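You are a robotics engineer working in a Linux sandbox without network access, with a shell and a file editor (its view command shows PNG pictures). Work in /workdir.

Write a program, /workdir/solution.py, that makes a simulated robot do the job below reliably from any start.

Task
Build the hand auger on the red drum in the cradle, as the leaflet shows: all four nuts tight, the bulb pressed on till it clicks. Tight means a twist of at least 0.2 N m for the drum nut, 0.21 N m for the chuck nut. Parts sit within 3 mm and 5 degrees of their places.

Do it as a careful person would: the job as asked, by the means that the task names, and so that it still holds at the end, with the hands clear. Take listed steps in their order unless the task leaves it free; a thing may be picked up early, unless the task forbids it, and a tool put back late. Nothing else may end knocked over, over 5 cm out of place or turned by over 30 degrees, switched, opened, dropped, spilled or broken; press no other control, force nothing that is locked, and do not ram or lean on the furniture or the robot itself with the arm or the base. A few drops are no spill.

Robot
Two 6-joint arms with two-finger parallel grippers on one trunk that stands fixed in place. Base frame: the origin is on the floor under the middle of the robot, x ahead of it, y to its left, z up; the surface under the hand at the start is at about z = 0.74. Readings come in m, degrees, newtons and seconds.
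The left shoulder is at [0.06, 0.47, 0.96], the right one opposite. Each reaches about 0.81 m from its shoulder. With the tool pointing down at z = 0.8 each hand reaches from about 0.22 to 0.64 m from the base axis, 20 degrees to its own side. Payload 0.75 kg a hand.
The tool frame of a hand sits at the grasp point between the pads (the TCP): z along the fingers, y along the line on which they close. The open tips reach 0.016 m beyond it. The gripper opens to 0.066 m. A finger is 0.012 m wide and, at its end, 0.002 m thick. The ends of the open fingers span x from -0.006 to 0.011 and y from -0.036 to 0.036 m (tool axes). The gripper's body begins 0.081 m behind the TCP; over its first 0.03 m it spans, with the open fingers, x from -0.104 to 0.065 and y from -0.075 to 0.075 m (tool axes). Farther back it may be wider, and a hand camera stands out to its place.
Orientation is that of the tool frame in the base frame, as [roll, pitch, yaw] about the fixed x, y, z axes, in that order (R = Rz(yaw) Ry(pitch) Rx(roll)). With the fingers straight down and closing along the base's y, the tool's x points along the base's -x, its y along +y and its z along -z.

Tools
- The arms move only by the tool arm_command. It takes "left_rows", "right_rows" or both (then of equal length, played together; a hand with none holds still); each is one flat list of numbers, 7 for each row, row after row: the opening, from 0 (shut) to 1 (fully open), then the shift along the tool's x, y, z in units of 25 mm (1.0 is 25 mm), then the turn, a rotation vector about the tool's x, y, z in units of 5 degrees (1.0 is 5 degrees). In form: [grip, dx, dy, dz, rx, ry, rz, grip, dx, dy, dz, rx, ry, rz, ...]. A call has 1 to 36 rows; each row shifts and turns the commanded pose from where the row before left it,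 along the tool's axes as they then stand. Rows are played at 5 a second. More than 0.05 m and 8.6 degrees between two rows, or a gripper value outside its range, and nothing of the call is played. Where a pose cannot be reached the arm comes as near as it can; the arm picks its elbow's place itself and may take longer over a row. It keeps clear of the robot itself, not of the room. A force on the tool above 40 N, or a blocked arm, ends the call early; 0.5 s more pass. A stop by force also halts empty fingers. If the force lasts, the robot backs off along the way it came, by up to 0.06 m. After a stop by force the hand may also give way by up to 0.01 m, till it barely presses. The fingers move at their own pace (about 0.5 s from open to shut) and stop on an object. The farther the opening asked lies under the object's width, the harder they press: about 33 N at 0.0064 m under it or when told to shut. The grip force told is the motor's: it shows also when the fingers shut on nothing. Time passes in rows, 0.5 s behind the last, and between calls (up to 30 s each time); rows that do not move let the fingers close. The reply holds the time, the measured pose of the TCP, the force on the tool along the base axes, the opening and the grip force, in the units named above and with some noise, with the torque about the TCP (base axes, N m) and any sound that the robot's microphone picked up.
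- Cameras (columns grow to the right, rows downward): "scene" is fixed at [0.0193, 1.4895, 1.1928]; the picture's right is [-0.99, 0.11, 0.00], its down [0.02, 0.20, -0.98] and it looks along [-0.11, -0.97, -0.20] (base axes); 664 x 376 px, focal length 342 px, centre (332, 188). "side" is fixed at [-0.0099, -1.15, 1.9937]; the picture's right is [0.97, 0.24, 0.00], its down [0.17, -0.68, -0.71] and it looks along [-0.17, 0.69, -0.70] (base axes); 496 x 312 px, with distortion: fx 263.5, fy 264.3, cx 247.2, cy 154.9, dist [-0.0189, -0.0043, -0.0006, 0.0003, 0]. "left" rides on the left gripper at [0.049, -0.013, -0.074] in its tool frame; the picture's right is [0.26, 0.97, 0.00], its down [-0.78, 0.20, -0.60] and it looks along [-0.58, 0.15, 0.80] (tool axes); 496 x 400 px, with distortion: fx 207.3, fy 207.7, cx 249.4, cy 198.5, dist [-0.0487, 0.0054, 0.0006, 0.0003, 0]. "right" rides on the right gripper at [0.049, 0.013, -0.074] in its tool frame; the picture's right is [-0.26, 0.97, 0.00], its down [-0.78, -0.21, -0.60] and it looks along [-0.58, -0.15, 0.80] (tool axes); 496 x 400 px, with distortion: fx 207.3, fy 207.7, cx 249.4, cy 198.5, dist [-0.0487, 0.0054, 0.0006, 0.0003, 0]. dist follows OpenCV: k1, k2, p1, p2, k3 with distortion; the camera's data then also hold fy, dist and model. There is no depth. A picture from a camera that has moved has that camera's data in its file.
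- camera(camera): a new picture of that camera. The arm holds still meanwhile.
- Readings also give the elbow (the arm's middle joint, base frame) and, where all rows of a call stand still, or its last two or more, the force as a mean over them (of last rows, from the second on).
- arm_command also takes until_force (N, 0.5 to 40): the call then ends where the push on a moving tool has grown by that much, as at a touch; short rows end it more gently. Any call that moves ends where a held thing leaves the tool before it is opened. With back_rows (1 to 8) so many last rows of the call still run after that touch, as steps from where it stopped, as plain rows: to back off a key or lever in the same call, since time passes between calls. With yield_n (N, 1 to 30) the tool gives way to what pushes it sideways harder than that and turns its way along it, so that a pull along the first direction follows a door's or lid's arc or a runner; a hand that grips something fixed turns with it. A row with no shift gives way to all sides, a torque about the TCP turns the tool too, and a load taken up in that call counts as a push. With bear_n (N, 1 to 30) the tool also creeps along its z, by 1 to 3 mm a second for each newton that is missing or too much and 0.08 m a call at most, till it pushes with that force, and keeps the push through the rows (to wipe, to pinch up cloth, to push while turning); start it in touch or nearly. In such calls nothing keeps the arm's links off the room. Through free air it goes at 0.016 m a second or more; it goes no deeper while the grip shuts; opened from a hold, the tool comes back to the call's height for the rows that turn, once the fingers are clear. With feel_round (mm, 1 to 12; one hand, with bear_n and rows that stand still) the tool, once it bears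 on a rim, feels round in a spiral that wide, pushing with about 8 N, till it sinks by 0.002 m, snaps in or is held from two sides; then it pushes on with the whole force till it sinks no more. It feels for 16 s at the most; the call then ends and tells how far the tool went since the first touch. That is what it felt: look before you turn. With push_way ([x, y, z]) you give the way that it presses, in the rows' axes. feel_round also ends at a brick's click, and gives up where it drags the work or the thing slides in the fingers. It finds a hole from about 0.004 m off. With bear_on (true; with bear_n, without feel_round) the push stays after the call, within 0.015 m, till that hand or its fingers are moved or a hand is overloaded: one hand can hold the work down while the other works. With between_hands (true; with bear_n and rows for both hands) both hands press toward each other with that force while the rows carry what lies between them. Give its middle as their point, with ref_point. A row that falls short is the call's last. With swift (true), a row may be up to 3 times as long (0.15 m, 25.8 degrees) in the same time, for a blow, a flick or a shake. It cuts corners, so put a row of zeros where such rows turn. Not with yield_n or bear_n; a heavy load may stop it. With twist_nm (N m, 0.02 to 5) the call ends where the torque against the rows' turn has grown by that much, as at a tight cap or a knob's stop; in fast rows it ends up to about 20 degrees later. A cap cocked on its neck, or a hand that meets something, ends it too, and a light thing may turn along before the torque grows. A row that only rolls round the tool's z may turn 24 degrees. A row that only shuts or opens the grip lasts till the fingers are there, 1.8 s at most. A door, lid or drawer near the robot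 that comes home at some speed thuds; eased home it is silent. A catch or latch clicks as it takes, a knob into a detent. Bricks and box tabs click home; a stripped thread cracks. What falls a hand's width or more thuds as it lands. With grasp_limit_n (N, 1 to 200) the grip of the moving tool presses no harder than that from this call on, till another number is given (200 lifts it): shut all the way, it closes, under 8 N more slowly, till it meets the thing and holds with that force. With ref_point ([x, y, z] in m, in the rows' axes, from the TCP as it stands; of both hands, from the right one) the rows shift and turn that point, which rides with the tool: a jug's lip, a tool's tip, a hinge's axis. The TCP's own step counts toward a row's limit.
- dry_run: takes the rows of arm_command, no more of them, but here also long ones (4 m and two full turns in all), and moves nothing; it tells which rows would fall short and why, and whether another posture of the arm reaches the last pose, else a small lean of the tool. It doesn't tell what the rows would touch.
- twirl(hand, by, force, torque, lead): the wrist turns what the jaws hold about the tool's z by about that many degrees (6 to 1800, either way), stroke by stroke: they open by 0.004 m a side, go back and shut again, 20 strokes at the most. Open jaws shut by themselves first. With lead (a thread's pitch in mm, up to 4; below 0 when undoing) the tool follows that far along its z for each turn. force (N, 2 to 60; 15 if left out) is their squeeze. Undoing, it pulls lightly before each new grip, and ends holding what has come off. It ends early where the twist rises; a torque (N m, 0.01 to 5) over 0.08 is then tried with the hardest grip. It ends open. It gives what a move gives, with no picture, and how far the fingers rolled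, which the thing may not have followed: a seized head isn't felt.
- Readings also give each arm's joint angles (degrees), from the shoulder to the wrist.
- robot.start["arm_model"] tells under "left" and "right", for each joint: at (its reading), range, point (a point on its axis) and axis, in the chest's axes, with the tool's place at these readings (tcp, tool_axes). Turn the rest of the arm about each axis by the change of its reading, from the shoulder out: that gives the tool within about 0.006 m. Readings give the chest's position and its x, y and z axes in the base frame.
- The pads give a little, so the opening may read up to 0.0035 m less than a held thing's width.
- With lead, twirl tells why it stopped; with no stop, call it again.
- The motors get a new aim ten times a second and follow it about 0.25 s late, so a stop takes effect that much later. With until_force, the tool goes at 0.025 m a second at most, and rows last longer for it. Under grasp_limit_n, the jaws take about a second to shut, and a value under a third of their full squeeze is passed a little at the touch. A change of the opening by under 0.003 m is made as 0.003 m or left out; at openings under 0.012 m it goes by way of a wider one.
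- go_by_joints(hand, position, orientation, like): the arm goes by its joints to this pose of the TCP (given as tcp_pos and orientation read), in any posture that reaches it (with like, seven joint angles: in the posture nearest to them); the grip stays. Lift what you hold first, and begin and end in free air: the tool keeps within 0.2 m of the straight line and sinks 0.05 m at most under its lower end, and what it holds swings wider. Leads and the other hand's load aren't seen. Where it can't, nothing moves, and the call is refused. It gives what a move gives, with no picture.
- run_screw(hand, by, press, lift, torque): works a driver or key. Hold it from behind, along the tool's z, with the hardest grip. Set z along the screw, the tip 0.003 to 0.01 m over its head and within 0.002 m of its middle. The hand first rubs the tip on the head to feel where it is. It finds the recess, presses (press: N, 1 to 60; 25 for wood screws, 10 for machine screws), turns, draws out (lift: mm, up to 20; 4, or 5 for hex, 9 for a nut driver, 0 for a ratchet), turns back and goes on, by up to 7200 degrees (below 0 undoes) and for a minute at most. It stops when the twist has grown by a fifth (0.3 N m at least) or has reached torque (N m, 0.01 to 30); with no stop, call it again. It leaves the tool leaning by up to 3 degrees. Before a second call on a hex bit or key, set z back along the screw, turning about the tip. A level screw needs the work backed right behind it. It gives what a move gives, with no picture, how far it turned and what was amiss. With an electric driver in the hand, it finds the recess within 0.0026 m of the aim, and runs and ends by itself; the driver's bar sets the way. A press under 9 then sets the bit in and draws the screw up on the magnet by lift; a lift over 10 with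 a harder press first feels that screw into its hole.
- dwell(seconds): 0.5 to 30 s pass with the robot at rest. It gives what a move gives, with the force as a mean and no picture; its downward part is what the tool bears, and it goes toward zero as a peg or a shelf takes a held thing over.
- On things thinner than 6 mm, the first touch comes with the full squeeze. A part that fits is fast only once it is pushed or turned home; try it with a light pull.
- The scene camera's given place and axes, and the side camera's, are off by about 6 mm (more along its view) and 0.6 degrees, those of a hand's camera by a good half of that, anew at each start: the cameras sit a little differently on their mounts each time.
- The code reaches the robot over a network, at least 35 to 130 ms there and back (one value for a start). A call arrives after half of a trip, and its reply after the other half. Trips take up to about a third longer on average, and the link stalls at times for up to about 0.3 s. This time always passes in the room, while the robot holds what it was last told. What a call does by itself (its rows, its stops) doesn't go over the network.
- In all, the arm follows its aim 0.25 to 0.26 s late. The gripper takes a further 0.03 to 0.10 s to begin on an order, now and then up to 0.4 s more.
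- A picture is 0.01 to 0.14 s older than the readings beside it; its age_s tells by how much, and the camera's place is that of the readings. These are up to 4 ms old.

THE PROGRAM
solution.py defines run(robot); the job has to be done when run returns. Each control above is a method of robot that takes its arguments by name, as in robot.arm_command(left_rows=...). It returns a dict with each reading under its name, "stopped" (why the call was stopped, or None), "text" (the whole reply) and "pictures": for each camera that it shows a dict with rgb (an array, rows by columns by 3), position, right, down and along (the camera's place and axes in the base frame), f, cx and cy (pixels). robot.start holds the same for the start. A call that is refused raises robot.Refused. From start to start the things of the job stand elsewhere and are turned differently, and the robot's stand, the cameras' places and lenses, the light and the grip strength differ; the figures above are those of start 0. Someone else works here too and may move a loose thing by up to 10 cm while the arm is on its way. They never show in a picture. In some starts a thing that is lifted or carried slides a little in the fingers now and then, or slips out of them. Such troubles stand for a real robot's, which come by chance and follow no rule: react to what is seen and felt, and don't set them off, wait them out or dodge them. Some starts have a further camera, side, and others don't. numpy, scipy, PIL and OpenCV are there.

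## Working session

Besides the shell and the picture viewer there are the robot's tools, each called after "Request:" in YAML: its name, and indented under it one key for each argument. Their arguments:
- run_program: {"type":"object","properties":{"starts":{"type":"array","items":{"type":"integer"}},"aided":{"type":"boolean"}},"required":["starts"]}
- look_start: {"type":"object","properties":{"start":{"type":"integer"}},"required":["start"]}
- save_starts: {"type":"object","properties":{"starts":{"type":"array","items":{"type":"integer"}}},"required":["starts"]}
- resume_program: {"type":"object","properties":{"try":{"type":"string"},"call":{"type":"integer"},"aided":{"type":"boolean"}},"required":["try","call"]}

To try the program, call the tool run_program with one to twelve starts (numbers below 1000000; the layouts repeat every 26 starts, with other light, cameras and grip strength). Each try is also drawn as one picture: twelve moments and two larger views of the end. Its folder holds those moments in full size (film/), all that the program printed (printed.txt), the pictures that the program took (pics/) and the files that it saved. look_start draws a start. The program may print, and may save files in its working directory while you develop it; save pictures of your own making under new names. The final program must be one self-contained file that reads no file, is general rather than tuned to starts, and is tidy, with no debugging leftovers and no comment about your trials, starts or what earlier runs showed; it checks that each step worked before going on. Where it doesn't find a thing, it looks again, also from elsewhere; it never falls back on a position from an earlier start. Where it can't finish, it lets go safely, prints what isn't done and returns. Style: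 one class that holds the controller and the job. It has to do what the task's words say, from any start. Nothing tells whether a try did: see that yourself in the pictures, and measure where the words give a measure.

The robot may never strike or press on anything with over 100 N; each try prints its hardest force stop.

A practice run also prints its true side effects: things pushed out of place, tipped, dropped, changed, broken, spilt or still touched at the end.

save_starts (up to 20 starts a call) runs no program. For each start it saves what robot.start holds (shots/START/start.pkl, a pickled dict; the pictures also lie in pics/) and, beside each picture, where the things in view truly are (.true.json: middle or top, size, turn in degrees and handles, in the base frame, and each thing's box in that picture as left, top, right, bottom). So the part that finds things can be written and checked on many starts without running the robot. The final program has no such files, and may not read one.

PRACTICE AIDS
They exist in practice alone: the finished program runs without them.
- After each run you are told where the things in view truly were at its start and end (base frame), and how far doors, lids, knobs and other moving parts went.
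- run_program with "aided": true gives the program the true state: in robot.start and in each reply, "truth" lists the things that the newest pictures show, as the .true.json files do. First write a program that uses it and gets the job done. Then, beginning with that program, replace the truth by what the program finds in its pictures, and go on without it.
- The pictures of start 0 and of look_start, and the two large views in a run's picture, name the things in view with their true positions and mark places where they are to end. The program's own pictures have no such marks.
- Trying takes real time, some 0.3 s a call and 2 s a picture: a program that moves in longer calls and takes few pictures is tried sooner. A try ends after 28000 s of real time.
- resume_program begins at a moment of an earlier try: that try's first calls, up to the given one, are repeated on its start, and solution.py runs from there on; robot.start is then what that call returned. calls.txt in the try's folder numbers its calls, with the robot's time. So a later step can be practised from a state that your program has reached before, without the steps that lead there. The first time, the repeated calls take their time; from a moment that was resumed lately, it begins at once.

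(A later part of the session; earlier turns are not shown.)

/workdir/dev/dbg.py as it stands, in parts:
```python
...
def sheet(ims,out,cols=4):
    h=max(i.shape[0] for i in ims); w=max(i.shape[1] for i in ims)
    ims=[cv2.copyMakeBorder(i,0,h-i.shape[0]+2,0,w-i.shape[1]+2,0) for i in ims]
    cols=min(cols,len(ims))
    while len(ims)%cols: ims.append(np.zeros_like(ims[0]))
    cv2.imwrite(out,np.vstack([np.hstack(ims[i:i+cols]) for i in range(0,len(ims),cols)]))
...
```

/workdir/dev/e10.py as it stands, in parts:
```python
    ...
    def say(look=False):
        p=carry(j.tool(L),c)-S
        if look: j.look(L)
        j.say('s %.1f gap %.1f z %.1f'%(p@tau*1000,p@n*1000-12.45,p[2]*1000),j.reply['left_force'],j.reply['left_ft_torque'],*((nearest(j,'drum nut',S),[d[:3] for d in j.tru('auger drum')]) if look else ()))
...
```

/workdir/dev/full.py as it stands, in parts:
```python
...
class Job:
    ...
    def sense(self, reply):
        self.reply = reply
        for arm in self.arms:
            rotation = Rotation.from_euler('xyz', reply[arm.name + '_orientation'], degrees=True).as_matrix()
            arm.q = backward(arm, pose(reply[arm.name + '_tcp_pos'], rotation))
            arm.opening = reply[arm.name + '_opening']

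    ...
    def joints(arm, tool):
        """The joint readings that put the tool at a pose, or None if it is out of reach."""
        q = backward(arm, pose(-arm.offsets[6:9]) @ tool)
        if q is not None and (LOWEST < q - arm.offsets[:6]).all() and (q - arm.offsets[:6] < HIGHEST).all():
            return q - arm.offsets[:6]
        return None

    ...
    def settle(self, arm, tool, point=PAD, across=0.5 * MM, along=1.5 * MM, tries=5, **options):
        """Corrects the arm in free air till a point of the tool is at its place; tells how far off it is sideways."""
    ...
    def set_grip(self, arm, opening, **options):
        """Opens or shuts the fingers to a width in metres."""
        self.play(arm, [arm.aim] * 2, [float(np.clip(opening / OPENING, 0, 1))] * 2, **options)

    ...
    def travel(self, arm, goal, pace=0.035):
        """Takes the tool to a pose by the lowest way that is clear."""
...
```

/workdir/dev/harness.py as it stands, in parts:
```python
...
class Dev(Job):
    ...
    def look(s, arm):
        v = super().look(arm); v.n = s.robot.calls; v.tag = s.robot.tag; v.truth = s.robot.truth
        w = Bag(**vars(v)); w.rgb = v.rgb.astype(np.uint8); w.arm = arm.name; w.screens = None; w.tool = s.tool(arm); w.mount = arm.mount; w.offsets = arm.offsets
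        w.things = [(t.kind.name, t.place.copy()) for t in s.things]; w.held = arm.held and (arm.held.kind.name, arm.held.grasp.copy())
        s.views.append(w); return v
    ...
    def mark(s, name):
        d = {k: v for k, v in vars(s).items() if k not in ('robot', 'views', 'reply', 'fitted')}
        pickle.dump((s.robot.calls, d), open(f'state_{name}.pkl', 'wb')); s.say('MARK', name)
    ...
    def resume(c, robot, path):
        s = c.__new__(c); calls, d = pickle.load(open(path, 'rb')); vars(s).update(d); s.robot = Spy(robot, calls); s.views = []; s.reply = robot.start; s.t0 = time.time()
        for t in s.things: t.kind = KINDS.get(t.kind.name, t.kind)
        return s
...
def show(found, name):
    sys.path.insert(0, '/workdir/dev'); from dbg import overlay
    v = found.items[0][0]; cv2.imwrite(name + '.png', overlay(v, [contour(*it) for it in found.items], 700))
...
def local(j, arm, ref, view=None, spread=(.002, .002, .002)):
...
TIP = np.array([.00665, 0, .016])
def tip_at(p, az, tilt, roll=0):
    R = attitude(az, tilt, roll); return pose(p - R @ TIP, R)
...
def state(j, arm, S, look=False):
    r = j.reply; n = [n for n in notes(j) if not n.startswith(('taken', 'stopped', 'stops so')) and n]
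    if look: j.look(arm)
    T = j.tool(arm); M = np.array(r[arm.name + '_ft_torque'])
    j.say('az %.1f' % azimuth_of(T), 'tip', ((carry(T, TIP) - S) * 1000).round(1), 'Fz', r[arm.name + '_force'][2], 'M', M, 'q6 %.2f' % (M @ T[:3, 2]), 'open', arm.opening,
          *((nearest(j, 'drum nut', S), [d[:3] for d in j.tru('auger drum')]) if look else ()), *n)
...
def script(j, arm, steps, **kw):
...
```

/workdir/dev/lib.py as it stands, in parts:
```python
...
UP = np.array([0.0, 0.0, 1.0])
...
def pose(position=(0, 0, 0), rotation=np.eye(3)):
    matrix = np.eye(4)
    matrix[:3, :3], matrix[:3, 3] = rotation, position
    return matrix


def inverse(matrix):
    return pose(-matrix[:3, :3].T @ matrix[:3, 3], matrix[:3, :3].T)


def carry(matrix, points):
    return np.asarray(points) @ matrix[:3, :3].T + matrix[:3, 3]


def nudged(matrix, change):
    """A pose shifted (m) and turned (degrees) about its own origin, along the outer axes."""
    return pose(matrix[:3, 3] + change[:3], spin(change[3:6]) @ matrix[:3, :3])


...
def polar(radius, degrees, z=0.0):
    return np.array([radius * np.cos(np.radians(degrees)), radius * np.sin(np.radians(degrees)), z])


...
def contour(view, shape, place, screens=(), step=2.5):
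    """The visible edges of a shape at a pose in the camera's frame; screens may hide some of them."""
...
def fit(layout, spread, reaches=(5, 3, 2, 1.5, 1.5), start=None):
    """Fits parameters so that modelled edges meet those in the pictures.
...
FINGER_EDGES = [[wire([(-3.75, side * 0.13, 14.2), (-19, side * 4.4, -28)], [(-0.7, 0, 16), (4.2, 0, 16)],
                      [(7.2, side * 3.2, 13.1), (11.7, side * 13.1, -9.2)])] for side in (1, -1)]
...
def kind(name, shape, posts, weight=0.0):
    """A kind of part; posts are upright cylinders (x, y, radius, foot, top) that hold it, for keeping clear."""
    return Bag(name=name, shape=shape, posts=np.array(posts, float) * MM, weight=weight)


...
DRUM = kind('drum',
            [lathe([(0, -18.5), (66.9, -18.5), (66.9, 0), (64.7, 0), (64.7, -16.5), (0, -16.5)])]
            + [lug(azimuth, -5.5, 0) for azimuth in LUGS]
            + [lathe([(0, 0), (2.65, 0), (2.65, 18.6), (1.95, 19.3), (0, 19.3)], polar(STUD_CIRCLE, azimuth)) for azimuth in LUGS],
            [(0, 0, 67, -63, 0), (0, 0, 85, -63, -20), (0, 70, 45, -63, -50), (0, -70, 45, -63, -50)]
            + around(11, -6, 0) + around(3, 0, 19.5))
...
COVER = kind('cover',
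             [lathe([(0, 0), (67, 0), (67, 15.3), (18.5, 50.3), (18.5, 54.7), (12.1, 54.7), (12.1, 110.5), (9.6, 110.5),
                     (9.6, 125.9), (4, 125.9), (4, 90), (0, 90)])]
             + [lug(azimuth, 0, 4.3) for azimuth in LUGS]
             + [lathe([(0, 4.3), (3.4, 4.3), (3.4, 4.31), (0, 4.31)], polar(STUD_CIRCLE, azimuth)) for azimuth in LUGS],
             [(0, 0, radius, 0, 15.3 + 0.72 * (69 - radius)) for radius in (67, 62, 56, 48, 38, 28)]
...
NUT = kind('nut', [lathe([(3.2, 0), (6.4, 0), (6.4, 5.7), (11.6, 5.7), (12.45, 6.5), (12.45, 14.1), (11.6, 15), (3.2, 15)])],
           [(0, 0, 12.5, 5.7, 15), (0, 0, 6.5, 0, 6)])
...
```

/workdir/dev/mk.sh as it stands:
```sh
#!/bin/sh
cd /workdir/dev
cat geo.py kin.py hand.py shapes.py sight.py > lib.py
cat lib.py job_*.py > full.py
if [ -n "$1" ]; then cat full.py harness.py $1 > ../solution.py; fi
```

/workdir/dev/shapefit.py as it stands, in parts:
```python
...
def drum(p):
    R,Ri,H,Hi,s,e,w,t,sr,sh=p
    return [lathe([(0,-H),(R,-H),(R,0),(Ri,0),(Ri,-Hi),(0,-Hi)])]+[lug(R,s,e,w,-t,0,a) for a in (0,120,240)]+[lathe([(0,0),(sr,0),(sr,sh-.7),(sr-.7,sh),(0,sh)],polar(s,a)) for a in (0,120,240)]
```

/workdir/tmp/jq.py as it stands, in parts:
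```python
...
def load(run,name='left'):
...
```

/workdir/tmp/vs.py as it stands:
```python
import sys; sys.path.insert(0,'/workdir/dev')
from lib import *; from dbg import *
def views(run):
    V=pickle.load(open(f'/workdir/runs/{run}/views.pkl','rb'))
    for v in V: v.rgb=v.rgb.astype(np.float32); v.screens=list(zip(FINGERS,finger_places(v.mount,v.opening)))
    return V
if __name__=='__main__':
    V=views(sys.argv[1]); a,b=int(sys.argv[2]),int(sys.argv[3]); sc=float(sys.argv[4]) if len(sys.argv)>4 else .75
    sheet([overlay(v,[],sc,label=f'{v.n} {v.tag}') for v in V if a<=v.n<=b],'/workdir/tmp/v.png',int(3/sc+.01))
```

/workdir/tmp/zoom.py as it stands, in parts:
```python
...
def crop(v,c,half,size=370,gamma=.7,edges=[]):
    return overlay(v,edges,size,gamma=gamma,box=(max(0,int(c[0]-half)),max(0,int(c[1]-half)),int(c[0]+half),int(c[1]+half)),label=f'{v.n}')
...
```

```bash
cd /workdir; cat runs/040_start0/out.txt
```

```text
[198 307s 9] s -11.1 gap 4.3 z -2.5 [19.5, -7.0, -6.2] [0.0, 0.1, -0.2] ([0.608, 0.097, 0.82], 0.0, 0, [0.812, 0.827]) [([0.537, 0.099, 0.787], -92.0, 0)]
[200 314s 18] s -11.6 gap 1.9 z -4.0 [19.5, -7.7, -6.4] [0.04, 0.07, -0.18] ([0.608, 0.097, 0.819], 68.0, 0, [0.811, 0.826]) [([0.537, 0.099, 0.787], -92.0, 0)]
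[202 322s 26] s -11.5 gap 4.9 z 0.1 [19.2, -7.3, -5.9] [0.03, 0.07, -0.18] ([0.608, 0.097, 0.818], 125.0, 0, [0.811, 0.826]) [([0.537, 0.099, 0.787], -92.0, 0)]
[204 329s 35] s -11.0 gap 4.2 z -0.9 [19.0, -5.8, -7.0] [-0.01, 0.11, -0.2] ([0.608, 0.097, 0.817], 174.0, 0, [0.81, 0.825]) [([0.537, 0.099, 0.787], -92.0, 0)]
[206 336s 44] s -11.9 gap 5.0 z -1.2 [18.1, -7.4, -6.1] [0.03, 0.1, -0.2] ([0.608, 0.097, 0.816], -139.0, 0, [0.809, 0.824]) [([0.537, 0.099, 0.787], -92.0, 0)]
[208 344s 55] s -11.1 gap 5.9 z 0.3 [19.0, -6.8, -6.7] [0.04, 0.08, -0.21] ([0.608, 0.097, 0.815], -97.0, 0, [0.808, 0.823]) [([0.537, 0.099, 0.787], -92.0, 0)]
[210 351s 66] s -10.3 gap 3.8 z -1.9 [19.2, -7.4, -6.7] [0.04, 0.1, -0.2] ([0.608, 0.097, 0.815], -32.0, 0, [0.807, 0.822]) [([0.537, 0.099, 0.787], -92.0, 0)]
[212 358s 74] s -11.5 gap 3.2 z -0.7 [18.9, -6.7, -6.6] [0.04, 0.07, -0.21] ([0.608, 0.097, 0.814], -84.0, 0, [0.807, 0.822]) [([0.537, 0.099, 0.787], -92.0, 0)]
[214 365s 82] s -11.4 gap 3.7 z -1.7 [18.2, -6.8, -6.9] [-0.01, 0.09, -0.18] ([0.608, 0.097, 0.814], -86.0, 0, [0.807, 0.822]) [([0.537, 0.099, 0.787], -92.0, 0)]
[216 373s 90] s -9.2 gap 3.1 z 0.3 [18.4, -6.8, -6.6] [0.04, 0.1, -0.18] ([0.608, 0.097, 0.814], -87.0, 0, [0.807, 0.822]) [([0.537, 0.099, 0.787], -92.0, 0)]
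[218 375s 91] MARK rolled
[218 375s 91] end
```

```bash
cd /workdir; cat > dev/e11.py <<'E'
def begin(robot):
    return Dev.resume(robot,'/workdir/runs/040_start0/state_rolled.pkl')
def main(j):
    L,R=j.arms; j.sense(j.robot.start); L.held=None; S=j.S
    hi,lo,tilt=-68,-90,45
    def T(h,z): return tip_at(S+UP*z,h,tilt)
    j.say(j.joints(L,T(hi,0)),j.joints(L,T(lo,0)))
    j.set_grip(L,.031); j.travel(L,T(hi,.012)); j.settle(L,T(hi,.006),TIP,across=.001,tries=2)
    S,f=local(j,L,S); show(f,'loc'); j.S=S
    j.mark('above')
    for k in range(5):
        j.settle(L,T(hi,.003),TIP,across=.0007,tries=3); state(j,L,S)
        script(j,L,[(j.joints(L,T(hi,z)),-UP*2) for z in (-.001,-.003,-.003)]); state(j,L,S,True)
        j.set_grip(L,0); state(j,L,S,True)
        for h in np.linspace(hi,lo,5)[1:]:
            script(j,L,[(j.joints(L,T(h,-.004)),-UP*1)]); state(j,L,S,h==lo)
        j.set_grip(L,.031); state(j,L,S,True)
        script(j,L,[(j.joints(L,T(h,z)),0) for h,z in ((lo,.002),(lo,.005),((lo+hi)/2,.005),(hi,.005))])
E
dev/mk.sh e11.py
```

```text
(no output)
```

Request:
resume_program:
  try: "040_start0"
  call: 218
  aided: true

```text
start 0: the program ran to its end; ended at 444 s after 78 calls; force stops 0; side effects: none; picture: runs/041_start0/film.png
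truly, at the start (base frame, m): cable coil middle [0.625, 0.358, 0.838], turned -96.0 degrees; drum cover middle [0.421, 0.311, 0.804], turned -60.0 degrees; thrust ring middle [0.614, 0.204, 0.744], turned 58.0 degrees; pistol grip middle [0.591, -0.093, 0.763], turned 2.0 degrees; cable collet middle [0.393, 0.027, 0.747], turned 149.0 degrees; drum nut middle [0.321, -0.046, 0.747], turned -125.0 degrees; drum nut middle [0.661, -0.163, 0.747], turned 102.0 degrees; drum nut middle [0.53, -0.211, 0.747], turned -40.0 degrees; chuck nut middle [0.319, -0.193, 0.758], turned 10.0 degrees; auger bulb middle [0.412, -0.236, 0.763], turned 11.0 degrees; auger parts board middle [0.4, -0.115, 0.749], turned -90.0 degrees; auger drum middle [0.538, 0.1, 0.787], turned -90.0 degrees; thick washer middle [0.407, -0.319, 0.758], turned -90.0 degrees; thick washer middle [0.407, -0.373, 0.758], turned -90.0 degrees; sleeve board middle [0.435, -0.4, 0.751], turned -90.0 degrees; thumb nut middle [0.407, -0.427, 0.756], turned -90.0 degrees
truly, at the end (base frame, m): drum cover middle [0.537, 0.099, 0.866], turned -91.0 degrees; thrust ring middle [0.614, 0.204, 0.744], turned 58.0 degrees; pistol grip middle [0.591, -0.093, 0.763], turned 2.0 degrees; drum nut middle [0.608, 0.097, 0.814], turned -84.0 degrees; drum nut middle [0.661, -0.163, 0.747], turned 102.0 degrees; drum nut middle [0.53, -0.211, 0.747], turned -40.0 degrees; chuck nut middle [0.319, -0.193, 0.758], turned 10.0 degrees; auger bulb middle [0.412, -0.236, 0.763], turned 11.0 degrees; auger drum middle [0.537, 0.099, 0.787], turned -91.0 degrees; leaflet middle [0.83, 0.092, 0.873], turned -89.0 degrees; thumb nut middle [0.407, -0.481, 0.756], turned -90.0 degrees; thumb nut middle [0.407, -0.427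, 0.756], turned -90.0 degrees; auger parts board middle [0.4, -0.115, 0.749], turned -90.0 degrees; thick washer middle [0.407, -0.373, 0.758], turned -90.0 degrees; long sleeve middle [0.467, -0.481, 0.766], turned -90.0 degrees; long sleeve middle [0.467, -0.427, 0.766], turned -90.0 degrees
```

```bash
cd /workdir; cat runs/041_start0/out.txt
```

```text
[218 375s 0] [-24.05  50.84  62.95 -50.23  41.18  72.33] [-20.87  64.49  35.81 -48.03  67.89  80.94]
[223 380s 3] local [1.05 0.24 0.11] [-0.02  0.07  0.87] score 0.27 err [0.72 1.11 0.85]
[223 380s 3] MARK above
[226 383s 4] az -66.7 tip [-0.  -0.1  4. ] Fz -3.1 M [-0.05  0.1  -0.12] q6 0.00 open 0.032
[228 385s 7] az -67.8 tip [-0.4  1.6 -2.9] Fz 6.2 M [ 0.03  0.06 -0.1 ] q6 0.04 open 0.0318 ([0.608, 0.097, 0.814], -87.0, 0, [0.807, 0.822]) [([0.537, 0.099, 0.787], -92.0, 0)]
[230 386s 9] az -68.1 tip [-2.7  1.2 -2.5] Fz 11.4 M [ 0.   -0.02  0.15] q6 -0.09 open 0.0172 ([0.608, 0.097, 0.814], -85.0, 0, [0.807, 0.822]) [([0.538, 0.099, 0.787], -92.0, 0)]
  [231] stopped: stopped in row 2 (left hand): the held thing left the tool; the commanded pose is now the measured one
[231 387s 11] az -72.9 tip [0.6 0.2 0.1] Fz 1.3 M [-0.04  0.16 -0.19] q6 0.02 open 0.0
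[232 388s 12] az -78.8 tip [0.3 0.5 0.3] Fz 3.6 M [-0.11 -0.07  0.15] q6 -0.07 open 0.0
[233 389s 13] az -84.1 tip [0.7 0.8 0.1] Fz 3.3 M [-0.1  -0.04  0.15] q6 -0.08 open 0.0
[235 390s 15] az -89.5 tip [1.  0.8 0.1] Fz 2.8 M [-0.08 -0.09  0.14] q6 -0.04 open 0.0 ([0.608, 0.097, 0.814], -86.0, 0, [0.807, 0.822]) [([0.538, 0.099, 0.787], -92.0, 0)]
[237 391s 17] az -90.2 tip [ 1.   1.6 -1.9] Fz 1.7 M [-0.07 -0.12  0.16] q6 -0.03 open 0.031 ([0.608, 0.097, 0.814], -86.0, 0, [0.807, 0.822]) [([0.537, 0.099, 0.787], -92.0, 0)]
[241 396s 19] az -67.3 tip [-0.3  0.6  4.7] Fz -3.3 M [ 0.07  0.15 -0.18] q6 0.05 open 0.031
[243 398s 22] az -67.8 tip [-0.1  2.3 -3.7] Fz 5.1 M [ 0.06 -0.03 -0.03] q6 0.06 open 0.031 ([0.608, 0.097, 0.814], -86.0, 0, [0.807, 0.822]) [([0.537, 0.099, 0.787], -92.0, 0)]
[245 399s 24] az -68.1 tip [-2.6  0.7 -3.4] Fz 11.2 M [0.03 0.06 0.05] q6 -0.07 open 0.0196 ([0.608, 0.096, 0.814], -84.0, 0, [0.807, 0.822]) [([0.538, 0.099, 0.787], -92.0, 0)]
  [246] stopped: stopped in row 2 (left hand): the held thing left the tool; the commanded pose is now the measured one
[246 400s 25] az -73.0 tip [ 0.3 -0.3  0.1] Fz 2.2 M [ 0.05  0.16 -0.21] q6 0.05 open 0.0
[247 402s 27] az -78.3 tip [1.3 1.4 1.9] Fz 2.5 M [-0.09 -0.07  0.16] q6 -0.08 open 0.0
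[248 402s 27] az -84.0 tip [2.2 0.3 1.5] Fz 2.3 M [-0.07 -0.07  0.15] q6 -0.06 open 0.0
[250 403s 28] az -89.3 tip [1.5 0.8 1.3] Fz 2.0 M [-0.12 -0.04  0.15] q6 -0.08 open 0.0 ([0.608, 0.097, 0.814], -86.0, 0, [0.807, 0.822]) [([0.538, 0.099, 0.787], -92.0, 0)]
[252 404s 29] az -90.2 tip [2.1 1.6 2. ] Fz 1.8 M [-0.12 -0.1   0.1 ] q6 -0.00 open 0.031 ([0.608, 0.097, 0.814], -86.0, 0, [0.807, 0.822]) [([0.538, 0.099, 0.787], -92.0, 0)]
[255 409s 31] az -66.6 tip [ 0.  -0.1  4.4] Fz -5.4 M [ 0.05  0.15 -0.15] q6 0.02 open 0.031
[257 410s 33] az -68.2 tip [-0.7  0.3 -1.2] Fz 4.3 M [ 0.12  0.09 -0.12] q6 0.06 open 0.031 ([0.608, 0.097, 0.814], -86.0, 0, [0.807, 0.822]) [([0.538, 0.099, 0.787], -92.0, 0)]
[259 412s 35] az -68.2 tip [-0.7 -0.1 -0.1] Fz 4.5 M [ 0.05  0.03 -0.09] q6 0.06 open 0.0 ([0.608, 0.097, 0.814], -86.0, 0, [0.807, 0.822]) [([0.538, 0.099, 0.787], -91.0, 0)]
[260 413s 36] az -73.4 tip [0.7 1.7 1.7] Fz 2.2 M [ 0.09 -0.1   0.09] q6 0.02 open 0.0
[261 414s 36] az -78.7 tip [0.8 1.6 1.4] Fz 2.1 M [-0.11 -0.06  0.15] q6 -0.08 open 0.0
[262 414s 36] az -84.1 tip [1.1 1.1 0.6] Fz 1.9 M [-0.08 -0.04  0.14] q6 -0.08 open 0.0
[264 415s 37] az -89.8 tip [1.1 1.  0.5] Fz 1.5 M [-0.12 -0.06  0.16] q6 -0.07 open 0.0 ([0.608, 0.097, 0.814], -86.0, 0, [0.807, 0.822]) [([0.538, 0.099, 0.787], -91.0, 0)]
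[266 416s 39] az -90.1 tip [1.  0.9 0.3] Fz 2.1 M [-0.09 -0.14  0.16] q6 -0.02 open 0.031 ([0.608, 0.097, 0.814], -86.0, 0, [0.807, 0.822]) [([0.538, 0.099, 0.787], -91.0, 0)]
[269 421s 41] az -67.3 tip [-0.4  0.3  4.2] Fz -4.7 M [-0.07  0.13 -0.1 ] q6 -0.03 open 0.031
[271 422s 43] az -68.0 tip [-1.2  0.6 -2.5] Fz 4.8 M [ 0.05  0.08 -0.14] q6 0.06 open 0.031 ([0.608, 0.097, 0.814], -86.0, 0, [0.807, 0.822]) [([0.538, 0.099, 0.787], -91.0, 0)]
[273 423s 46] az -67.8 tip [0.8 1.2 0. ] Fz 4.9 M [-0.07  0.05  0.03] q6 -0.07 open 0.0 ([0.608, 0.097, 0.814], -87.0, 0, [0.807, 0.822]) [([0.538, 0.099, 0.787], -92.0, 0)]
[274 424s 47] az -73.1 tip [1.6 0.7 1.3] Fz 1.9 M [-0.01 -0.1   0.14] q6 -0.03 open 0.0
[275 425s 47] az -78.7 tip [2.6 1.  0.8] Fz 2.3 M [-0.11 -0.06  0.13] q6 -0.07 open 0.0
[276 426s 48] az -84.2 tip [1.6 0.8 0.6] Fz 2.7 M [-0.09 -0.07  0.18] q6 -0.08 open 0.0
[278 427s 49] az -89.8 tip [ 1.6 -0.4  0.3] Fz 2.3 M [-0.1  -0.05  0.13] q6 -0.06 open 0.0 ([0.608, 0.097, 0.814], -87.0, 0, [0.807, 0.822]) [([0.538, 0.099, 0.787], -92.0, 0)]
[280 428s 50] az -90.1 tip [1.5 0.1 0.1] Fz 2.0 M [-0.11 -0.13  0.19] q6 -0.04 open 0.031 ([0.608, 0.097, 0.814], -87.0, 0, [0.807, 0.822]) [([0.538, 0.099, 0.787], -92.0, 0)]
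[284 434s 53] az -66.9 tip [ 1.3 -0.   5.5] Fz -3.8 M [ 0.    0.12 -0.16] q6 0.03 open 0.031
[286 435s 56] az -67.8 tip [-0.2  0.7 -3.5] Fz 5.2 M [ 0.06  0.16 -0.19] q6 0.05 open 0.0308 ([0.608, 0.097, 0.814], -87.0, 0, [0.807, 0.822]) [([0.538, 0.099, 0.787], -92.0, 0)]
[288 436s 58] az -68.1 tip [-2.   0.5 -2.2] Fz 12.0 M [0.11 0.09 0.14] q6 -0.13 open 0.0179 ([0.609, 0.097, 0.814], -85.0, 1, [0.806, 0.822]) [([0.538, 0.099, 0.788], -92.0, 1)]
  [289] stopped: stopped in row 2 (left hand): the held thing left the tool; the commanded pose is now the measured one
[289 438s 60] az -72.9 tip [ 0.4 -0.1  0.4] Fz 1.3 M [-0.1   0.18 -0.2 ] q6 -0.00 open 0.0
[290 439s 61] az -78.5 tip [0.5 0.6 0.3] Fz 3.4 M [-0.08 -0.05  0.12] q6 -0.06 open 0.0
[291 440s 63] az -84.4 tip [1.  0.3 0.2] Fz 3.7 M [-0.11 -0.08  0.18] q6 -0.08 open 0.0
[293 440s 65] az -89.6 tip [1.3 0.5 0.5] Fz 4.0 M [-0.08 -0.08  0.18] q6 -0.07 open 0.0 ([0.608, 0.097, 0.814], -84.0, 0, [0.807, 0.822]) [([0.538, 0.099, 0.787], -92.0, 0)]
[295 442s 66] az -89.8 tip [ 2.9  3.  -1.3] Fz 2.9 M [ 0.14  0.14 -0.23] q6 0.07 open 0.031 ([0.608, 0.097, 0.814], -84.0, 0, [0.807, 0.822]) [([0.537, 0.099, 0.787], -91.0, 0)]
[296 444s 67] end
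```

```bash
cd /workdir; python3 tmp/vs.py 041_start0 223 245 0.75; cat tmp/zoom.py; cat dev/dbg.py
```

```text
import sys; sys.path.insert(0,'/workdir/tmp')
from vs import *
def crop(v,c,half,size=370,gamma=.7,edges=[]):
    return overlay(v,edges,size,gamma=gamma,box=(max(0,int(c[0]-half)),max(0,int(c[1]-half)),int(c[0]+half),int(c[1]+half)),label=f'{v.n}')
if __name__=='__main__':
    V=views(sys.argv[1]); ims=[]
    for a in sys.argv[3:]:
        n,x,y,h=map(int,a.split(',')); v=[v for v in V if v.n==n][0]
        ims.append(crop(v,(495-x,399-y),h,int(sys.argv[2])))
    sheet(ims,'/workdir/tmp/v.png',1500//int(sys.argv[2]))
import cv2,numpy as np,pickle,sys
sys.path.insert(0,'/workdir/dev')
np.set_printoptions(precision=3, suppress=True, linewidth=170)
def overlay(view, edgesets, scale=4, margin=15, gamma=0.8, box=None, label=None):
    pts=np.vstack([e.pixels for e in edgesets]) if edgesets else np.array([[0,0],[495,399.]])
    H,W=view.rgb.shape[:2]
    if len(pts)==0: pts=np.array([[0,0],[W-1,H-1.]])
    x0,y0=np.maximum(pts.min(0)-margin,0).astype(int); x1,y1=np.minimum(pts.max(0)+margin,[W,H]).astype(int)
    if box: x0,y0,x1,y1=box
    im=(255*(view.rgb[y0:y1,x0:x1,::-1]/255)**gamma).astype(np.uint8)
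    if scale>20: scale=scale/max(im.shape[:2])
    im=cv2.resize(im,None,fx=scale,fy=scale,interpolation=cv2.INTER_CUBIC)
    for e in edgesets:
        for p,o in zip(e.pixels,e.outer):
            q=((p-[x0,y0]+0.5)*scale-0.5)
            cv2.circle(im,tuple((q*16).round().astype(int)),16 if scale>2.5 else 8,(0,255,0) if o else (255,255,0),-1,cv2.LINE_AA,4)
    if W==496 and H==400: im=cv2.rotate(im,cv2.ROTATE_180)
    if label: cv2.putText(im,label,(3,12),0,0.45,(0,255,255),1)
    return im
def sheet(ims,out,cols=4):
    h=max(i.shape[0] for i in ims); w=max(i.shape[1] for i in ims)
    ims=[cv2.copyMakeBorder(i,0,h-i.shape[0]+2,0,w-i.shape[1]+2,0) for i in ims]
    cols=min(cols,len(ims))
    while len(ims)%cols: ims.append(np.zeros_like(ims[0]))
    cv2.imwrite(out,np.vstack([np.hstack(ims[i:i+cols]) for i in range(0,len(ims),cols)]))
def plot(series,w=380,h=280,title='',lines=True):
    im=np.full((h,w,3),255,np.uint8); P=np.vstack([np.c_[x,y] for x,y in series]); lo,hi=P.min(0),P.max(0); hi=np.maximum(hi,lo+1e-9)
    for k,(x,y) in enumerate(series):
        c=[(200,0,0),(0,0,220),(0,150,0),(0,140,200),(160,0,160),(0,0,0)][k%6]
        p=np.c_[10+(np.array(x)-lo[0])/(hi[0]-lo[0])*(w-20),h-10-(np.array(y)-lo[1])/(hi[1]-lo[1])*(h-40)].astype(np.int32)
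        if lines: cv2.polylines(im,[p],False,c,1,cv2.LINE_AA)
        for q in p: cv2.circle(im,tuple(map(int,q)),2,c,-1)
    cv2.putText(im,title+' x[%.2f,%.2f] y[%.2f,%.2f]'%(lo[0],hi[0],lo[1],hi[1]),(4,14),0,0.42,(0,0,0),1)
    return im
```

View /workdir/tmp/v.png

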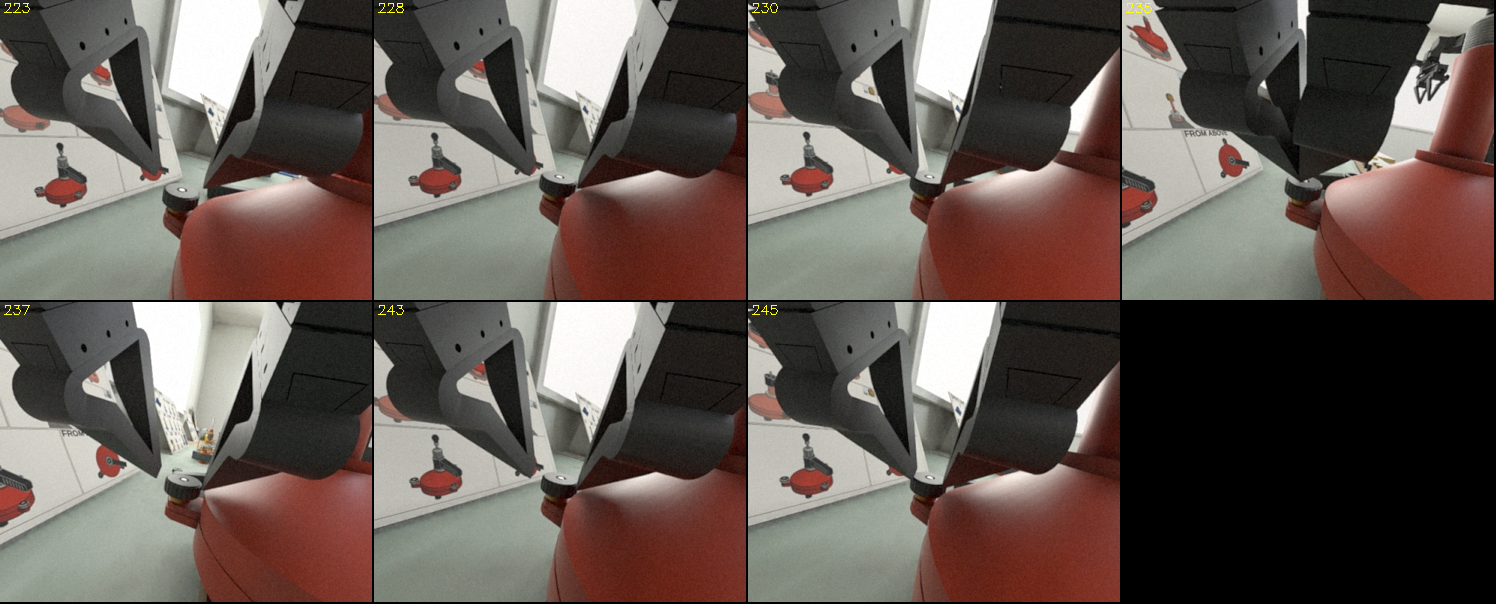

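```bash
cd /workdir; cat > tmp/z2.py <<'E'
import sys; sys.path.insert(0,'/workdir/tmp')
from zoom import *
V=views('041_start0'); S=pickle.load(open('/workdir/runs/040_start0/state_rolled.pkl','rb'))[1]['S']; print(S)
ims=[]
for n in (223,228,230,237,243,245):
    v=[v for v in V if v.n==n][0]; D=[p for k,p in v.things if k=='drum'][0]
    E=[contour(v,DRUM.shape+COVER.shape,inverse(v.pose)@D,v.screens),contour(v,NUT.shape,inverse(v.pose)@pose(S-UP*.015),v.screens)]+[contour(v,FINGER_EDGES[k],p) for k,(s,p) in enumerate(v.screens)]
    ims.append(crop(v,(495-250,399-245),55,490,.6,E))
sheet(ims,'/workdir/tmp/v.png',3)
E
python3 tmp/z2.py
```

```text
[0.61  0.103 0.824]
```

View /workdir/tmp/v.png

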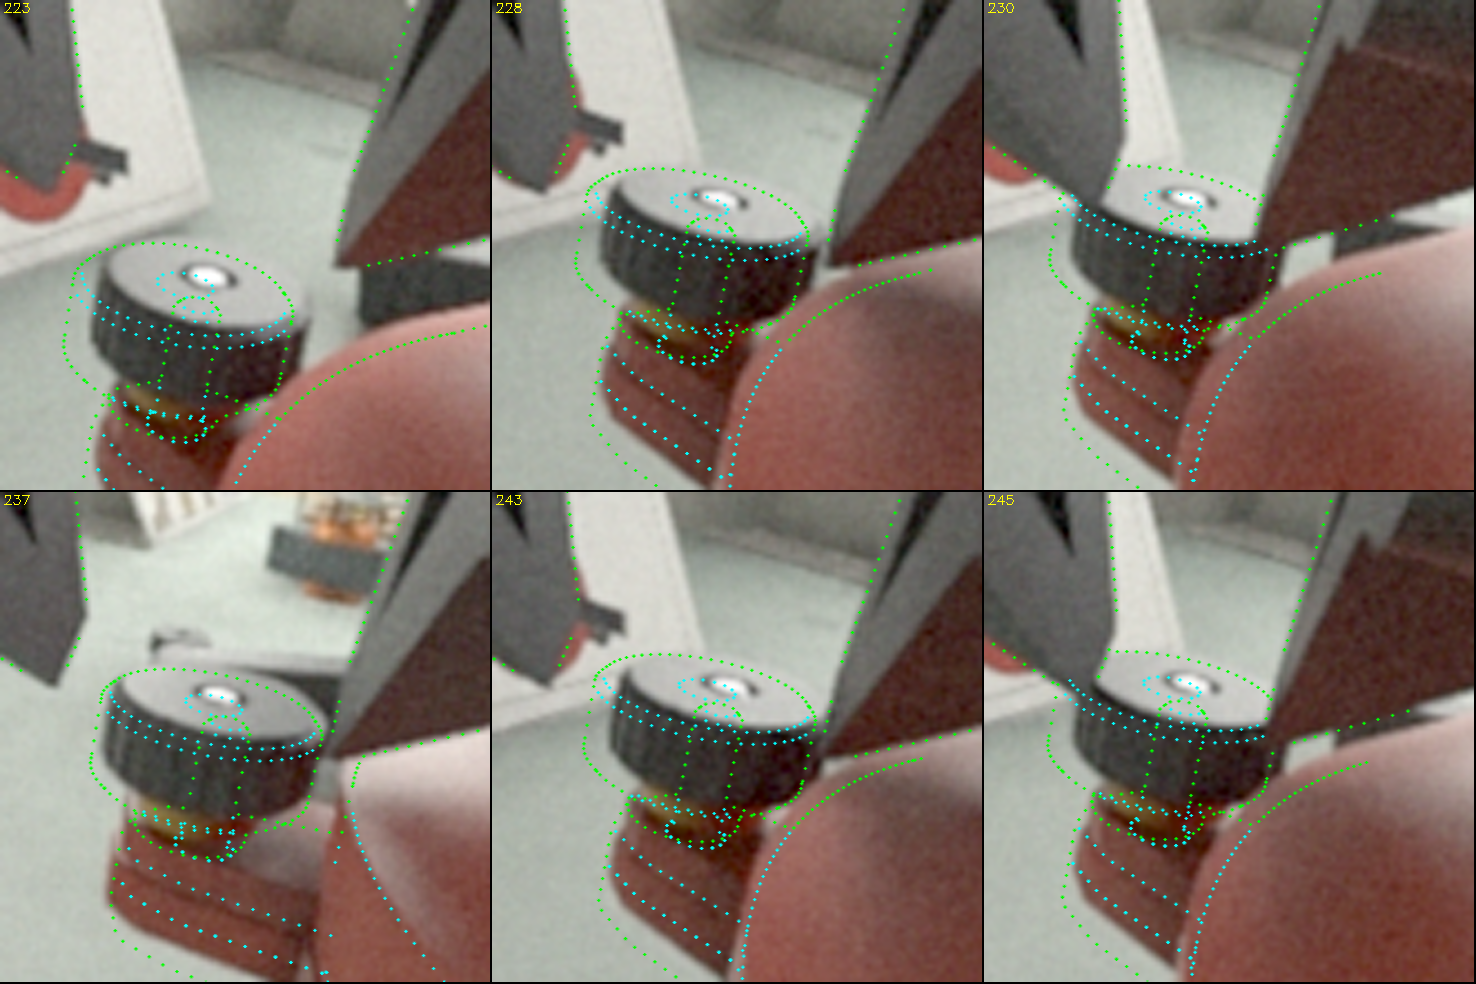

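```bash
cd /workdir; cat >> dev/harness.py <<'E'
def lifted(kind, at):
    return [Bag(outline=s.outline, at=s.at + at) for s in kind.shape]
def local2(j, arm, ref, shape, view=None):
    v = view or j.look(arm); place = j.drum.place.copy()
    if arm.held: v.screens = v.screens + [(arm.held.kind.shape, inverse(v.mount) @ arm.held.grasp)]
    def moved(x): return nudged(place, x)
    def lay(x): return [(v, shape, inverse(v.pose) @ moved(x), v.screens)]
    sp = [.002, .002, .002, .4, .4, 2]
    tries = [fit(lay, sp, (8, 6, 4, 3), [0, 0, 0, 0, 0, yaw]) for yaw in (-2.5, 0, 2.5)]
    f = fit(lay, sp, (3, 2, 1.5, 1.5), max(tries, key=lambda t: t.score).x); f.items = lay(f.x)
    P = carry(moved(f.x) @ inverse(place), ref)
    j.say('local', (P - ref) * 1000, f.x[:3] * 1000, f.x[3:], 'score', round(f.score, 2), [round(t.score, 2) for t in tries], 'err', f.error[:3] * 1000)
    return P, f
E
cat > dev/e11.py <<'E'
def begin(robot):
    return Dev.resume(robot,'/workdir/runs/040_start0/state_rolled.pkl')
def main(j):
    L,R=j.arms; j.sense(j.robot.start); L.held=None; S0=S=carry(j.drum.place,[.082,0,.0193])
    hi,lo,tilt=-68,-90,45
    shape=DRUM.shape+COVER.shape+lifted(NUT,np.array([.082,0,.0043]))
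    def T(h,z): return tip_at(S+UP*z+polar(.0007,h),h,tilt)
    j.set_grip(L,.031); j.travel(L,T(hi,.012)); j.settle(L,T(hi,.006),TIP,across=.001,tries=2)
    S,f=local2(j,L,S0,shape); show(f,'loc')
    for k in range(4):
        j.settle(L,T(hi,.003),TIP,across=.0007,tries=3); S,f=local2(j,L,S0,shape); j.settle(L,T(hi,.002),TIP,across=.0007,tries=3); state(j,L,S)
        script(j,L,[(j.joints(L,T(hi,z)),-UP*3) for z in (-.001,-.004,-.004)]); state(j,L,S,True)
        j.set_grip(L,0); state(j,L,S,True)
        for h in np.linspace(hi,lo,5)[1:]:
            if L.opening<.005: break
            script(j,L,[(j.joints(L,T(h,-.005)),-UP*3)]); state(j,L,S,h==lo)
        j.set_grip(L,.031); state(j,L,S,True)
        script(j,L,[(j.joints(L,T(h,z)),0) for h,z in ((lo,.002),(lo,.005),((lo+hi)/2,.005),(hi,.005))])
E
dev/mk.sh e11.py
```

```text
(no output)
```

Request:
resume_program:
  try: "040_start0"
  call: 218
  aided: true

```text
start 0: the program ran to its end; ended at 440 s after 72 calls; force stops 0; side effects: none; picture: runs/042_start0/film.png
truly, at the start (base frame, m): cable coil middle [0.625, 0.358, 0.838], turned -96.0 degrees; drum cover middle [0.421, 0.311, 0.804], turned -60.0 degrees; thrust ring middle [0.614, 0.204, 0.744], turned 58.0 degrees; pistol grip middle [0.591, -0.093, 0.763], turned 2.0 degrees; cable collet middle [0.393, 0.027, 0.747], turned 149.0 degrees; drum nut middle [0.321, -0.046, 0.747], turned -125.0 degrees; drum nut middle [0.661, -0.163, 0.747], turned 102.0 degrees; drum nut middle [0.53, -0.211, 0.747], turned -40.0 degrees; chuck nut middle [0.319, -0.193, 0.758], turned 10.0 degrees; auger bulb middle [0.412, -0.236, 0.763], turned 11.0 degrees; auger parts board middle [0.4, -0.115, 0.749], turned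 -90.0 degrees; auger drum middle [0.538, 0.1, 0.787], turned -90.0 degrees; thick washer middle [0.407, -0.319, 0.758], turned -90.0 degrees; thick washer middle [0.407, -0.373, 0.758], turned -90.0 degrees; sleeve board middle [0.435, -0.4, 0.751], turned -90.0 degrees; thumb nut middle [0.407, -0.427, 0.756], turned -90.0 degrees
truly, at the end (base frame, m): drum cover middle [0.536, 0.099, 0.866], turned -91.0 degrees; thrust ring middle [0.614, 0.204, 0.744], turned 58.0 degrees; pistol grip middle [0.591, -0.093, 0.763], turned 2.0 degrees; drum nut middle [0.607, 0.098, 0.814], turned -110.0 degrees; drum nut middle [0.661, -0.163, 0.747], turned 102.0 degrees; drum nut middle [0.53, -0.211, 0.747], turned -40.0 degrees; chuck nut middle [0.319, -0.193, 0.758], turned 10.0 degrees; auger bulb middle [0.412, -0.236, 0.763], turned 11.0 degrees; auger drum middle [0.537, 0.099, 0.787], turned -91.0 degrees; leaflet middle [0.83, 0.092, 0.873], turned -89.0 degrees; thumb nut middle [0.407, -0.481, 0.756], turned -90.0 degrees; thumb nut middle [0.407, -0.427, 0.756], turned -90.0 degrees; auger parts board middle [0.4, -0.115, 0.749], turned -90.0 degrees; thick washer middle [0.407, -0.373, 0.758], turned -90.0 degrees; long sleeve middle [0.467, -0.481, 0.766], turned -90.0 degrees; long sleeve middle [0.467, -0.427, 0.766], turned -90.0 degrees
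```

```bash
cd /workdir; cut -c1-210 runs/042_start0/out.txt
```

```text
[222 379s 4] local [ 1.2  -3.2   1.84] [ 1.22 -1.03  1.81] [ 0.01 -0.02 -1.52] score 0.74 [0.7, 0.7, 0.36] err [0.35 0.55 0.55]
[226 383s 7] local [ 1.414 -3.463  1.866] [ 1.424 -1.425  1.866] [ 0.018 -0.    -1.421] score 0.73 [0.71, 0.72, 0.34] err [0.328 0.533 0.534]
[227 384s 8] az -68.0 tip [ 0.4 -0.6  2. ] Fz 3.0 M [ 0.04 -0.11  0.19] q6 -0.05 open 0.032
[229 386s 10] az -67.5 tip [ 1.   0.1 -3.6] Fz 7.3 M [-0.06  0.22 -0.1 ] q6 -0.09 open 0.0318 ([0.608, 0.097, 0.814], -87.0, 0, [0.807, 0.822]) [([0.537, 0.099, 0.787], -92.0, 0)]
[231 387s 13] az -68.0 tip [ 0.6  0.5 -4.7] Fz 10.3 M [ 0.11 -0.16  0.  ] q6 0.13 open 0.0234 ([0.608, 0.097, 0.814], -86.0, 0, [0.807, 0.822]) [([0.538, 0.099, 0.787], -92.0, 0)]
[232 388s 14] az -72.8 tip [ 0.7  0.4 -4.6] Fz 6.5 M [-0.01 -0.17  0.32] q6 -0.11 open 0.0234
[233 389s 15] az -77.9 tip [ 0.8  0.3 -4.8] Fz 7.8 M [-0.07 -0.16  0.43] q6 -0.20 open 0.0234
[234 390s 16] az -83.5 tip [ 0.9  0.1 -4.9] Fz 7.6 M [-0.08 -0.11  0.39] q6 -0.20 open 0.0234
[236 390s 18] az -88.9 tip [ 1.   0.3 -4.9] Fz 7.6 M [-0.07 -0.02  0.37] q6 -0.25 open 0.0234 ([0.608, 0.097, 0.814], -99.0, 0, [0.807, 0.822]) [([0.538, 0.099, 0.787], -92.0, 0)]
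[238 392s 21] az -89.5 tip [ 2.6  2.5 -5.8] Fz 6.6 M [-0.1  -0.11  0.21] q6 -0.07 open 0.031 ([0.607, 0.099, 0.814], -98.0, 0, [0.807, 0.822]) [([0.537, 0.1, 0.787], -91.0, 0)]
[243 397s 29] local [0.717 0.15  1.992] [ 0.745 -0.469  1.901] [-0.002 -0.063  0.432] score 0.71 [0.69, 0.67, 0.7] err [0.292 0.504 0.513]
[246 401s 33] az -68.1 tip [-0.6 -1.6  2.3] Fz -5.0 M [ 0.07  0.15 -0.22] q6 0.08 open 0.0314
[248 402s 35] az -67.6 tip [ 1.3  0.1 -3.8] Fz 6.8 M [ 0.01  0.14 -0.17] q6 0.03 open 0.0311 ([0.607, 0.1, 0.814], -97.0, 0, [0.807, 0.822]) [([0.537, 0.1, 0.787], -90.0, 0)]
[250 403s 37] az -67.7 tip [ 1.  -0.1 -4.9] Fz 7.9 M [-0.1   0.02  0.1 ] q6 -0.11 open 0.0234 ([0.608, 0.1, 0.814], -97.0, 0, [0.807, 0.822]) [([0.537, 0.1, 0.787], -90.0, 0)]
[251 404s 38] az -72.4 tip [ 0.8 -0.  -4.2] Fz 6.0 M [ 0.   -0.25  0.46] q6 -0.16 open 0.0234
[252 405s 40] az -78.4 tip [ 1.2  1.8 -3.6] Fz 9.0 M [-0.07 -0.05  0.14] q6 -0.07 open 0.022
  [253] stopped: stopped in row 1 (left hand): the held thing left the tool; the commanded pose is now the measured one
[253 406s 42] az -83.7 tip [1.7 0.1 0.1] Fz 2.0 M [ 0.05  0.06 -0.1 ] q6 0.03 open 0.0
[255 408s 44] az -83.4 tip [ 1.6 -0.4 -1.5] Fz -0.8 M [-0.05  0.2  -0.15] q6 -0.04 open 0.031 ([0.608, 0.098, 0.814], -104.0, 0, [0.807, 0.822]) [([0.538, 0.099, 0.787], -91.0, 0)]
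[260 413s 48] local [ 1.714 -2.773  1.956] [ 1.721 -1.182  1.941] [ 0.055 -0.01  -1.098] score 0.72 [0.7, 0.69, 0.37] err [0.339 0.547 0.556]
[263 417s 49] az -67.8 tip [ 0.1 -1.   4.3] Fz 2.1 M [-0.08 -0.11  0.17] q6 -0.07 open 0.031
[265 418s 52] az -67.4 tip [ 0.8  0.3 -3.8] Fz 8.8 M [-0.12  0.11 -0.09] q6 -0.04 open 0.0307 ([0.608, 0.098, 0.814], -104.0, 0, [0.807, 0.822]) [([0.538, 0.099, 0.787], -91.0, 0)]
[267 420s 54] az -67.3 tip [ 0.6  0.  -4.8] Fz 9.0 M [-0.07 -0.08  0.19] q6 -0.10 open 0.0234 ([0.608, 0.097, 0.814], -104.0, 0, [0.807, 0.822]) [([0.538, 0.099, 0.787], -91.0, 0)]
[268 421s 55] az -72.5 tip [ 0.5  0.1 -4.8] Fz 6.8 M [ 0.11 -0.21  0.46] q6 -0.16 open 0.0234
[269 422s 57] az -78.0 tip [ 0.4  0.  -4.8] Fz 7.5 M [-0.11 -0.19  0.52] q6 -0.25 open 0.0235
[270 422s 58] az -84.2 tip [ 0.6  0.6 -4.8] Fz 9.3 M [-0.05 -0.17  0.21] q6 -0.03 open 0.0236
[272 423s 60] az -89.5 tip [ 0.8  1.9 -4.7] Fz 9.0 M [-0.04 -0.06  0.15] q6 -0.06 open 0.0227 ([0.608, 0.097, 0.814], -108.0, 0, [0.807, 0.822]) [([0.538, 0.099, 0.787], -92.0, 0)]
[274 424s 62] az -89.7 tip [ 3.   3.5 -6.5] Fz 7.1 M [ 0.12  0.16 -0.14] q6 -0.01 open 0.0313 ([0.608, 0.098, 0.814], -108.0, 0, [0.807, 0.822]) [([0.537, 0.099, 0.787], -91.0, 0)]
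[277 428s 67] local [ 0.881 -2.253  2.189] [ 0.9   -0.99   2.108] [-0.039 -0.057 -0.892] score 0.7 [0.68, 0.67, 0.36] err [0.315 0.536 0.53 ]
[278 430s 67] az -67.7 tip [-0.  -0.1  1.1] Fz -3.3 M [-0.04  0.19 -0.16] q6 -0.02 open 0.0314
[280 431s 69] az -67.8 tip [ 0.3  0.7 -3.3] Fz 7.6 M [ 0.04  0.04 -0.04] q6 0.01 open 0.0312 ([0.608, 0.098, 0.814], -108.0, 0, [0.807, 0.822]) [([0.537, 0.099, 0.787], -91.0, 0)]
[282 432s 72] az -67.9 tip [ 0.2  1.  -5.2] Fz 5.9 M [-0.07 -0.09  0.09] q6 -0.02 open 0.0232 ([0.608, 0.098, 0.814], -108.0, 0, [0.807, 0.822]) [([0.537, 0.099, 0.787], -91.0, 0)]
[283 434s 73] az -73.0 tip [ 0.3  0.3 -6.2] Fz 8.1 M [ 0.03 -0.1   0.36] q6 -0.18 open 0.0233
[284 434s 75] az -78.3 tip [ 0.4  0.2 -6. ] Fz 6.9 M [-0.13 -0.17  0.49] q6 -0.25 open 0.0234
[285 435s 76] az -83.6 tip [ 0.8  0.2 -6. ] Fz 7.2 M [-0.08 -0.18  0.48] q6 -0.22 open 0.0235
[287 436s 78] az -89.7 tip [ 1.3  3.2 -5.2] Fz 8.2 M [-0.09 -0.05  0.08] q6 -0.02 open 0.0221 ([0.608, 0.097, 0.814], -111.0, 0, [0.807, 0.822]) [([0.537, 0.099, 0.787], -92.0, 0)]
[289 437s 81] az -89.8 tip [ 3.5  4.3 -7.1] Fz 5.4 M [ 0.05  0.2  -0.19] q6 -0.00 open 0.0305 ([0.608, 0.097, 0.814], -110.0, 0, [0.807, 0.822]) [([0.537, 0.099, 0.787], -92.0, 0)]
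[290 440s 83] end
```

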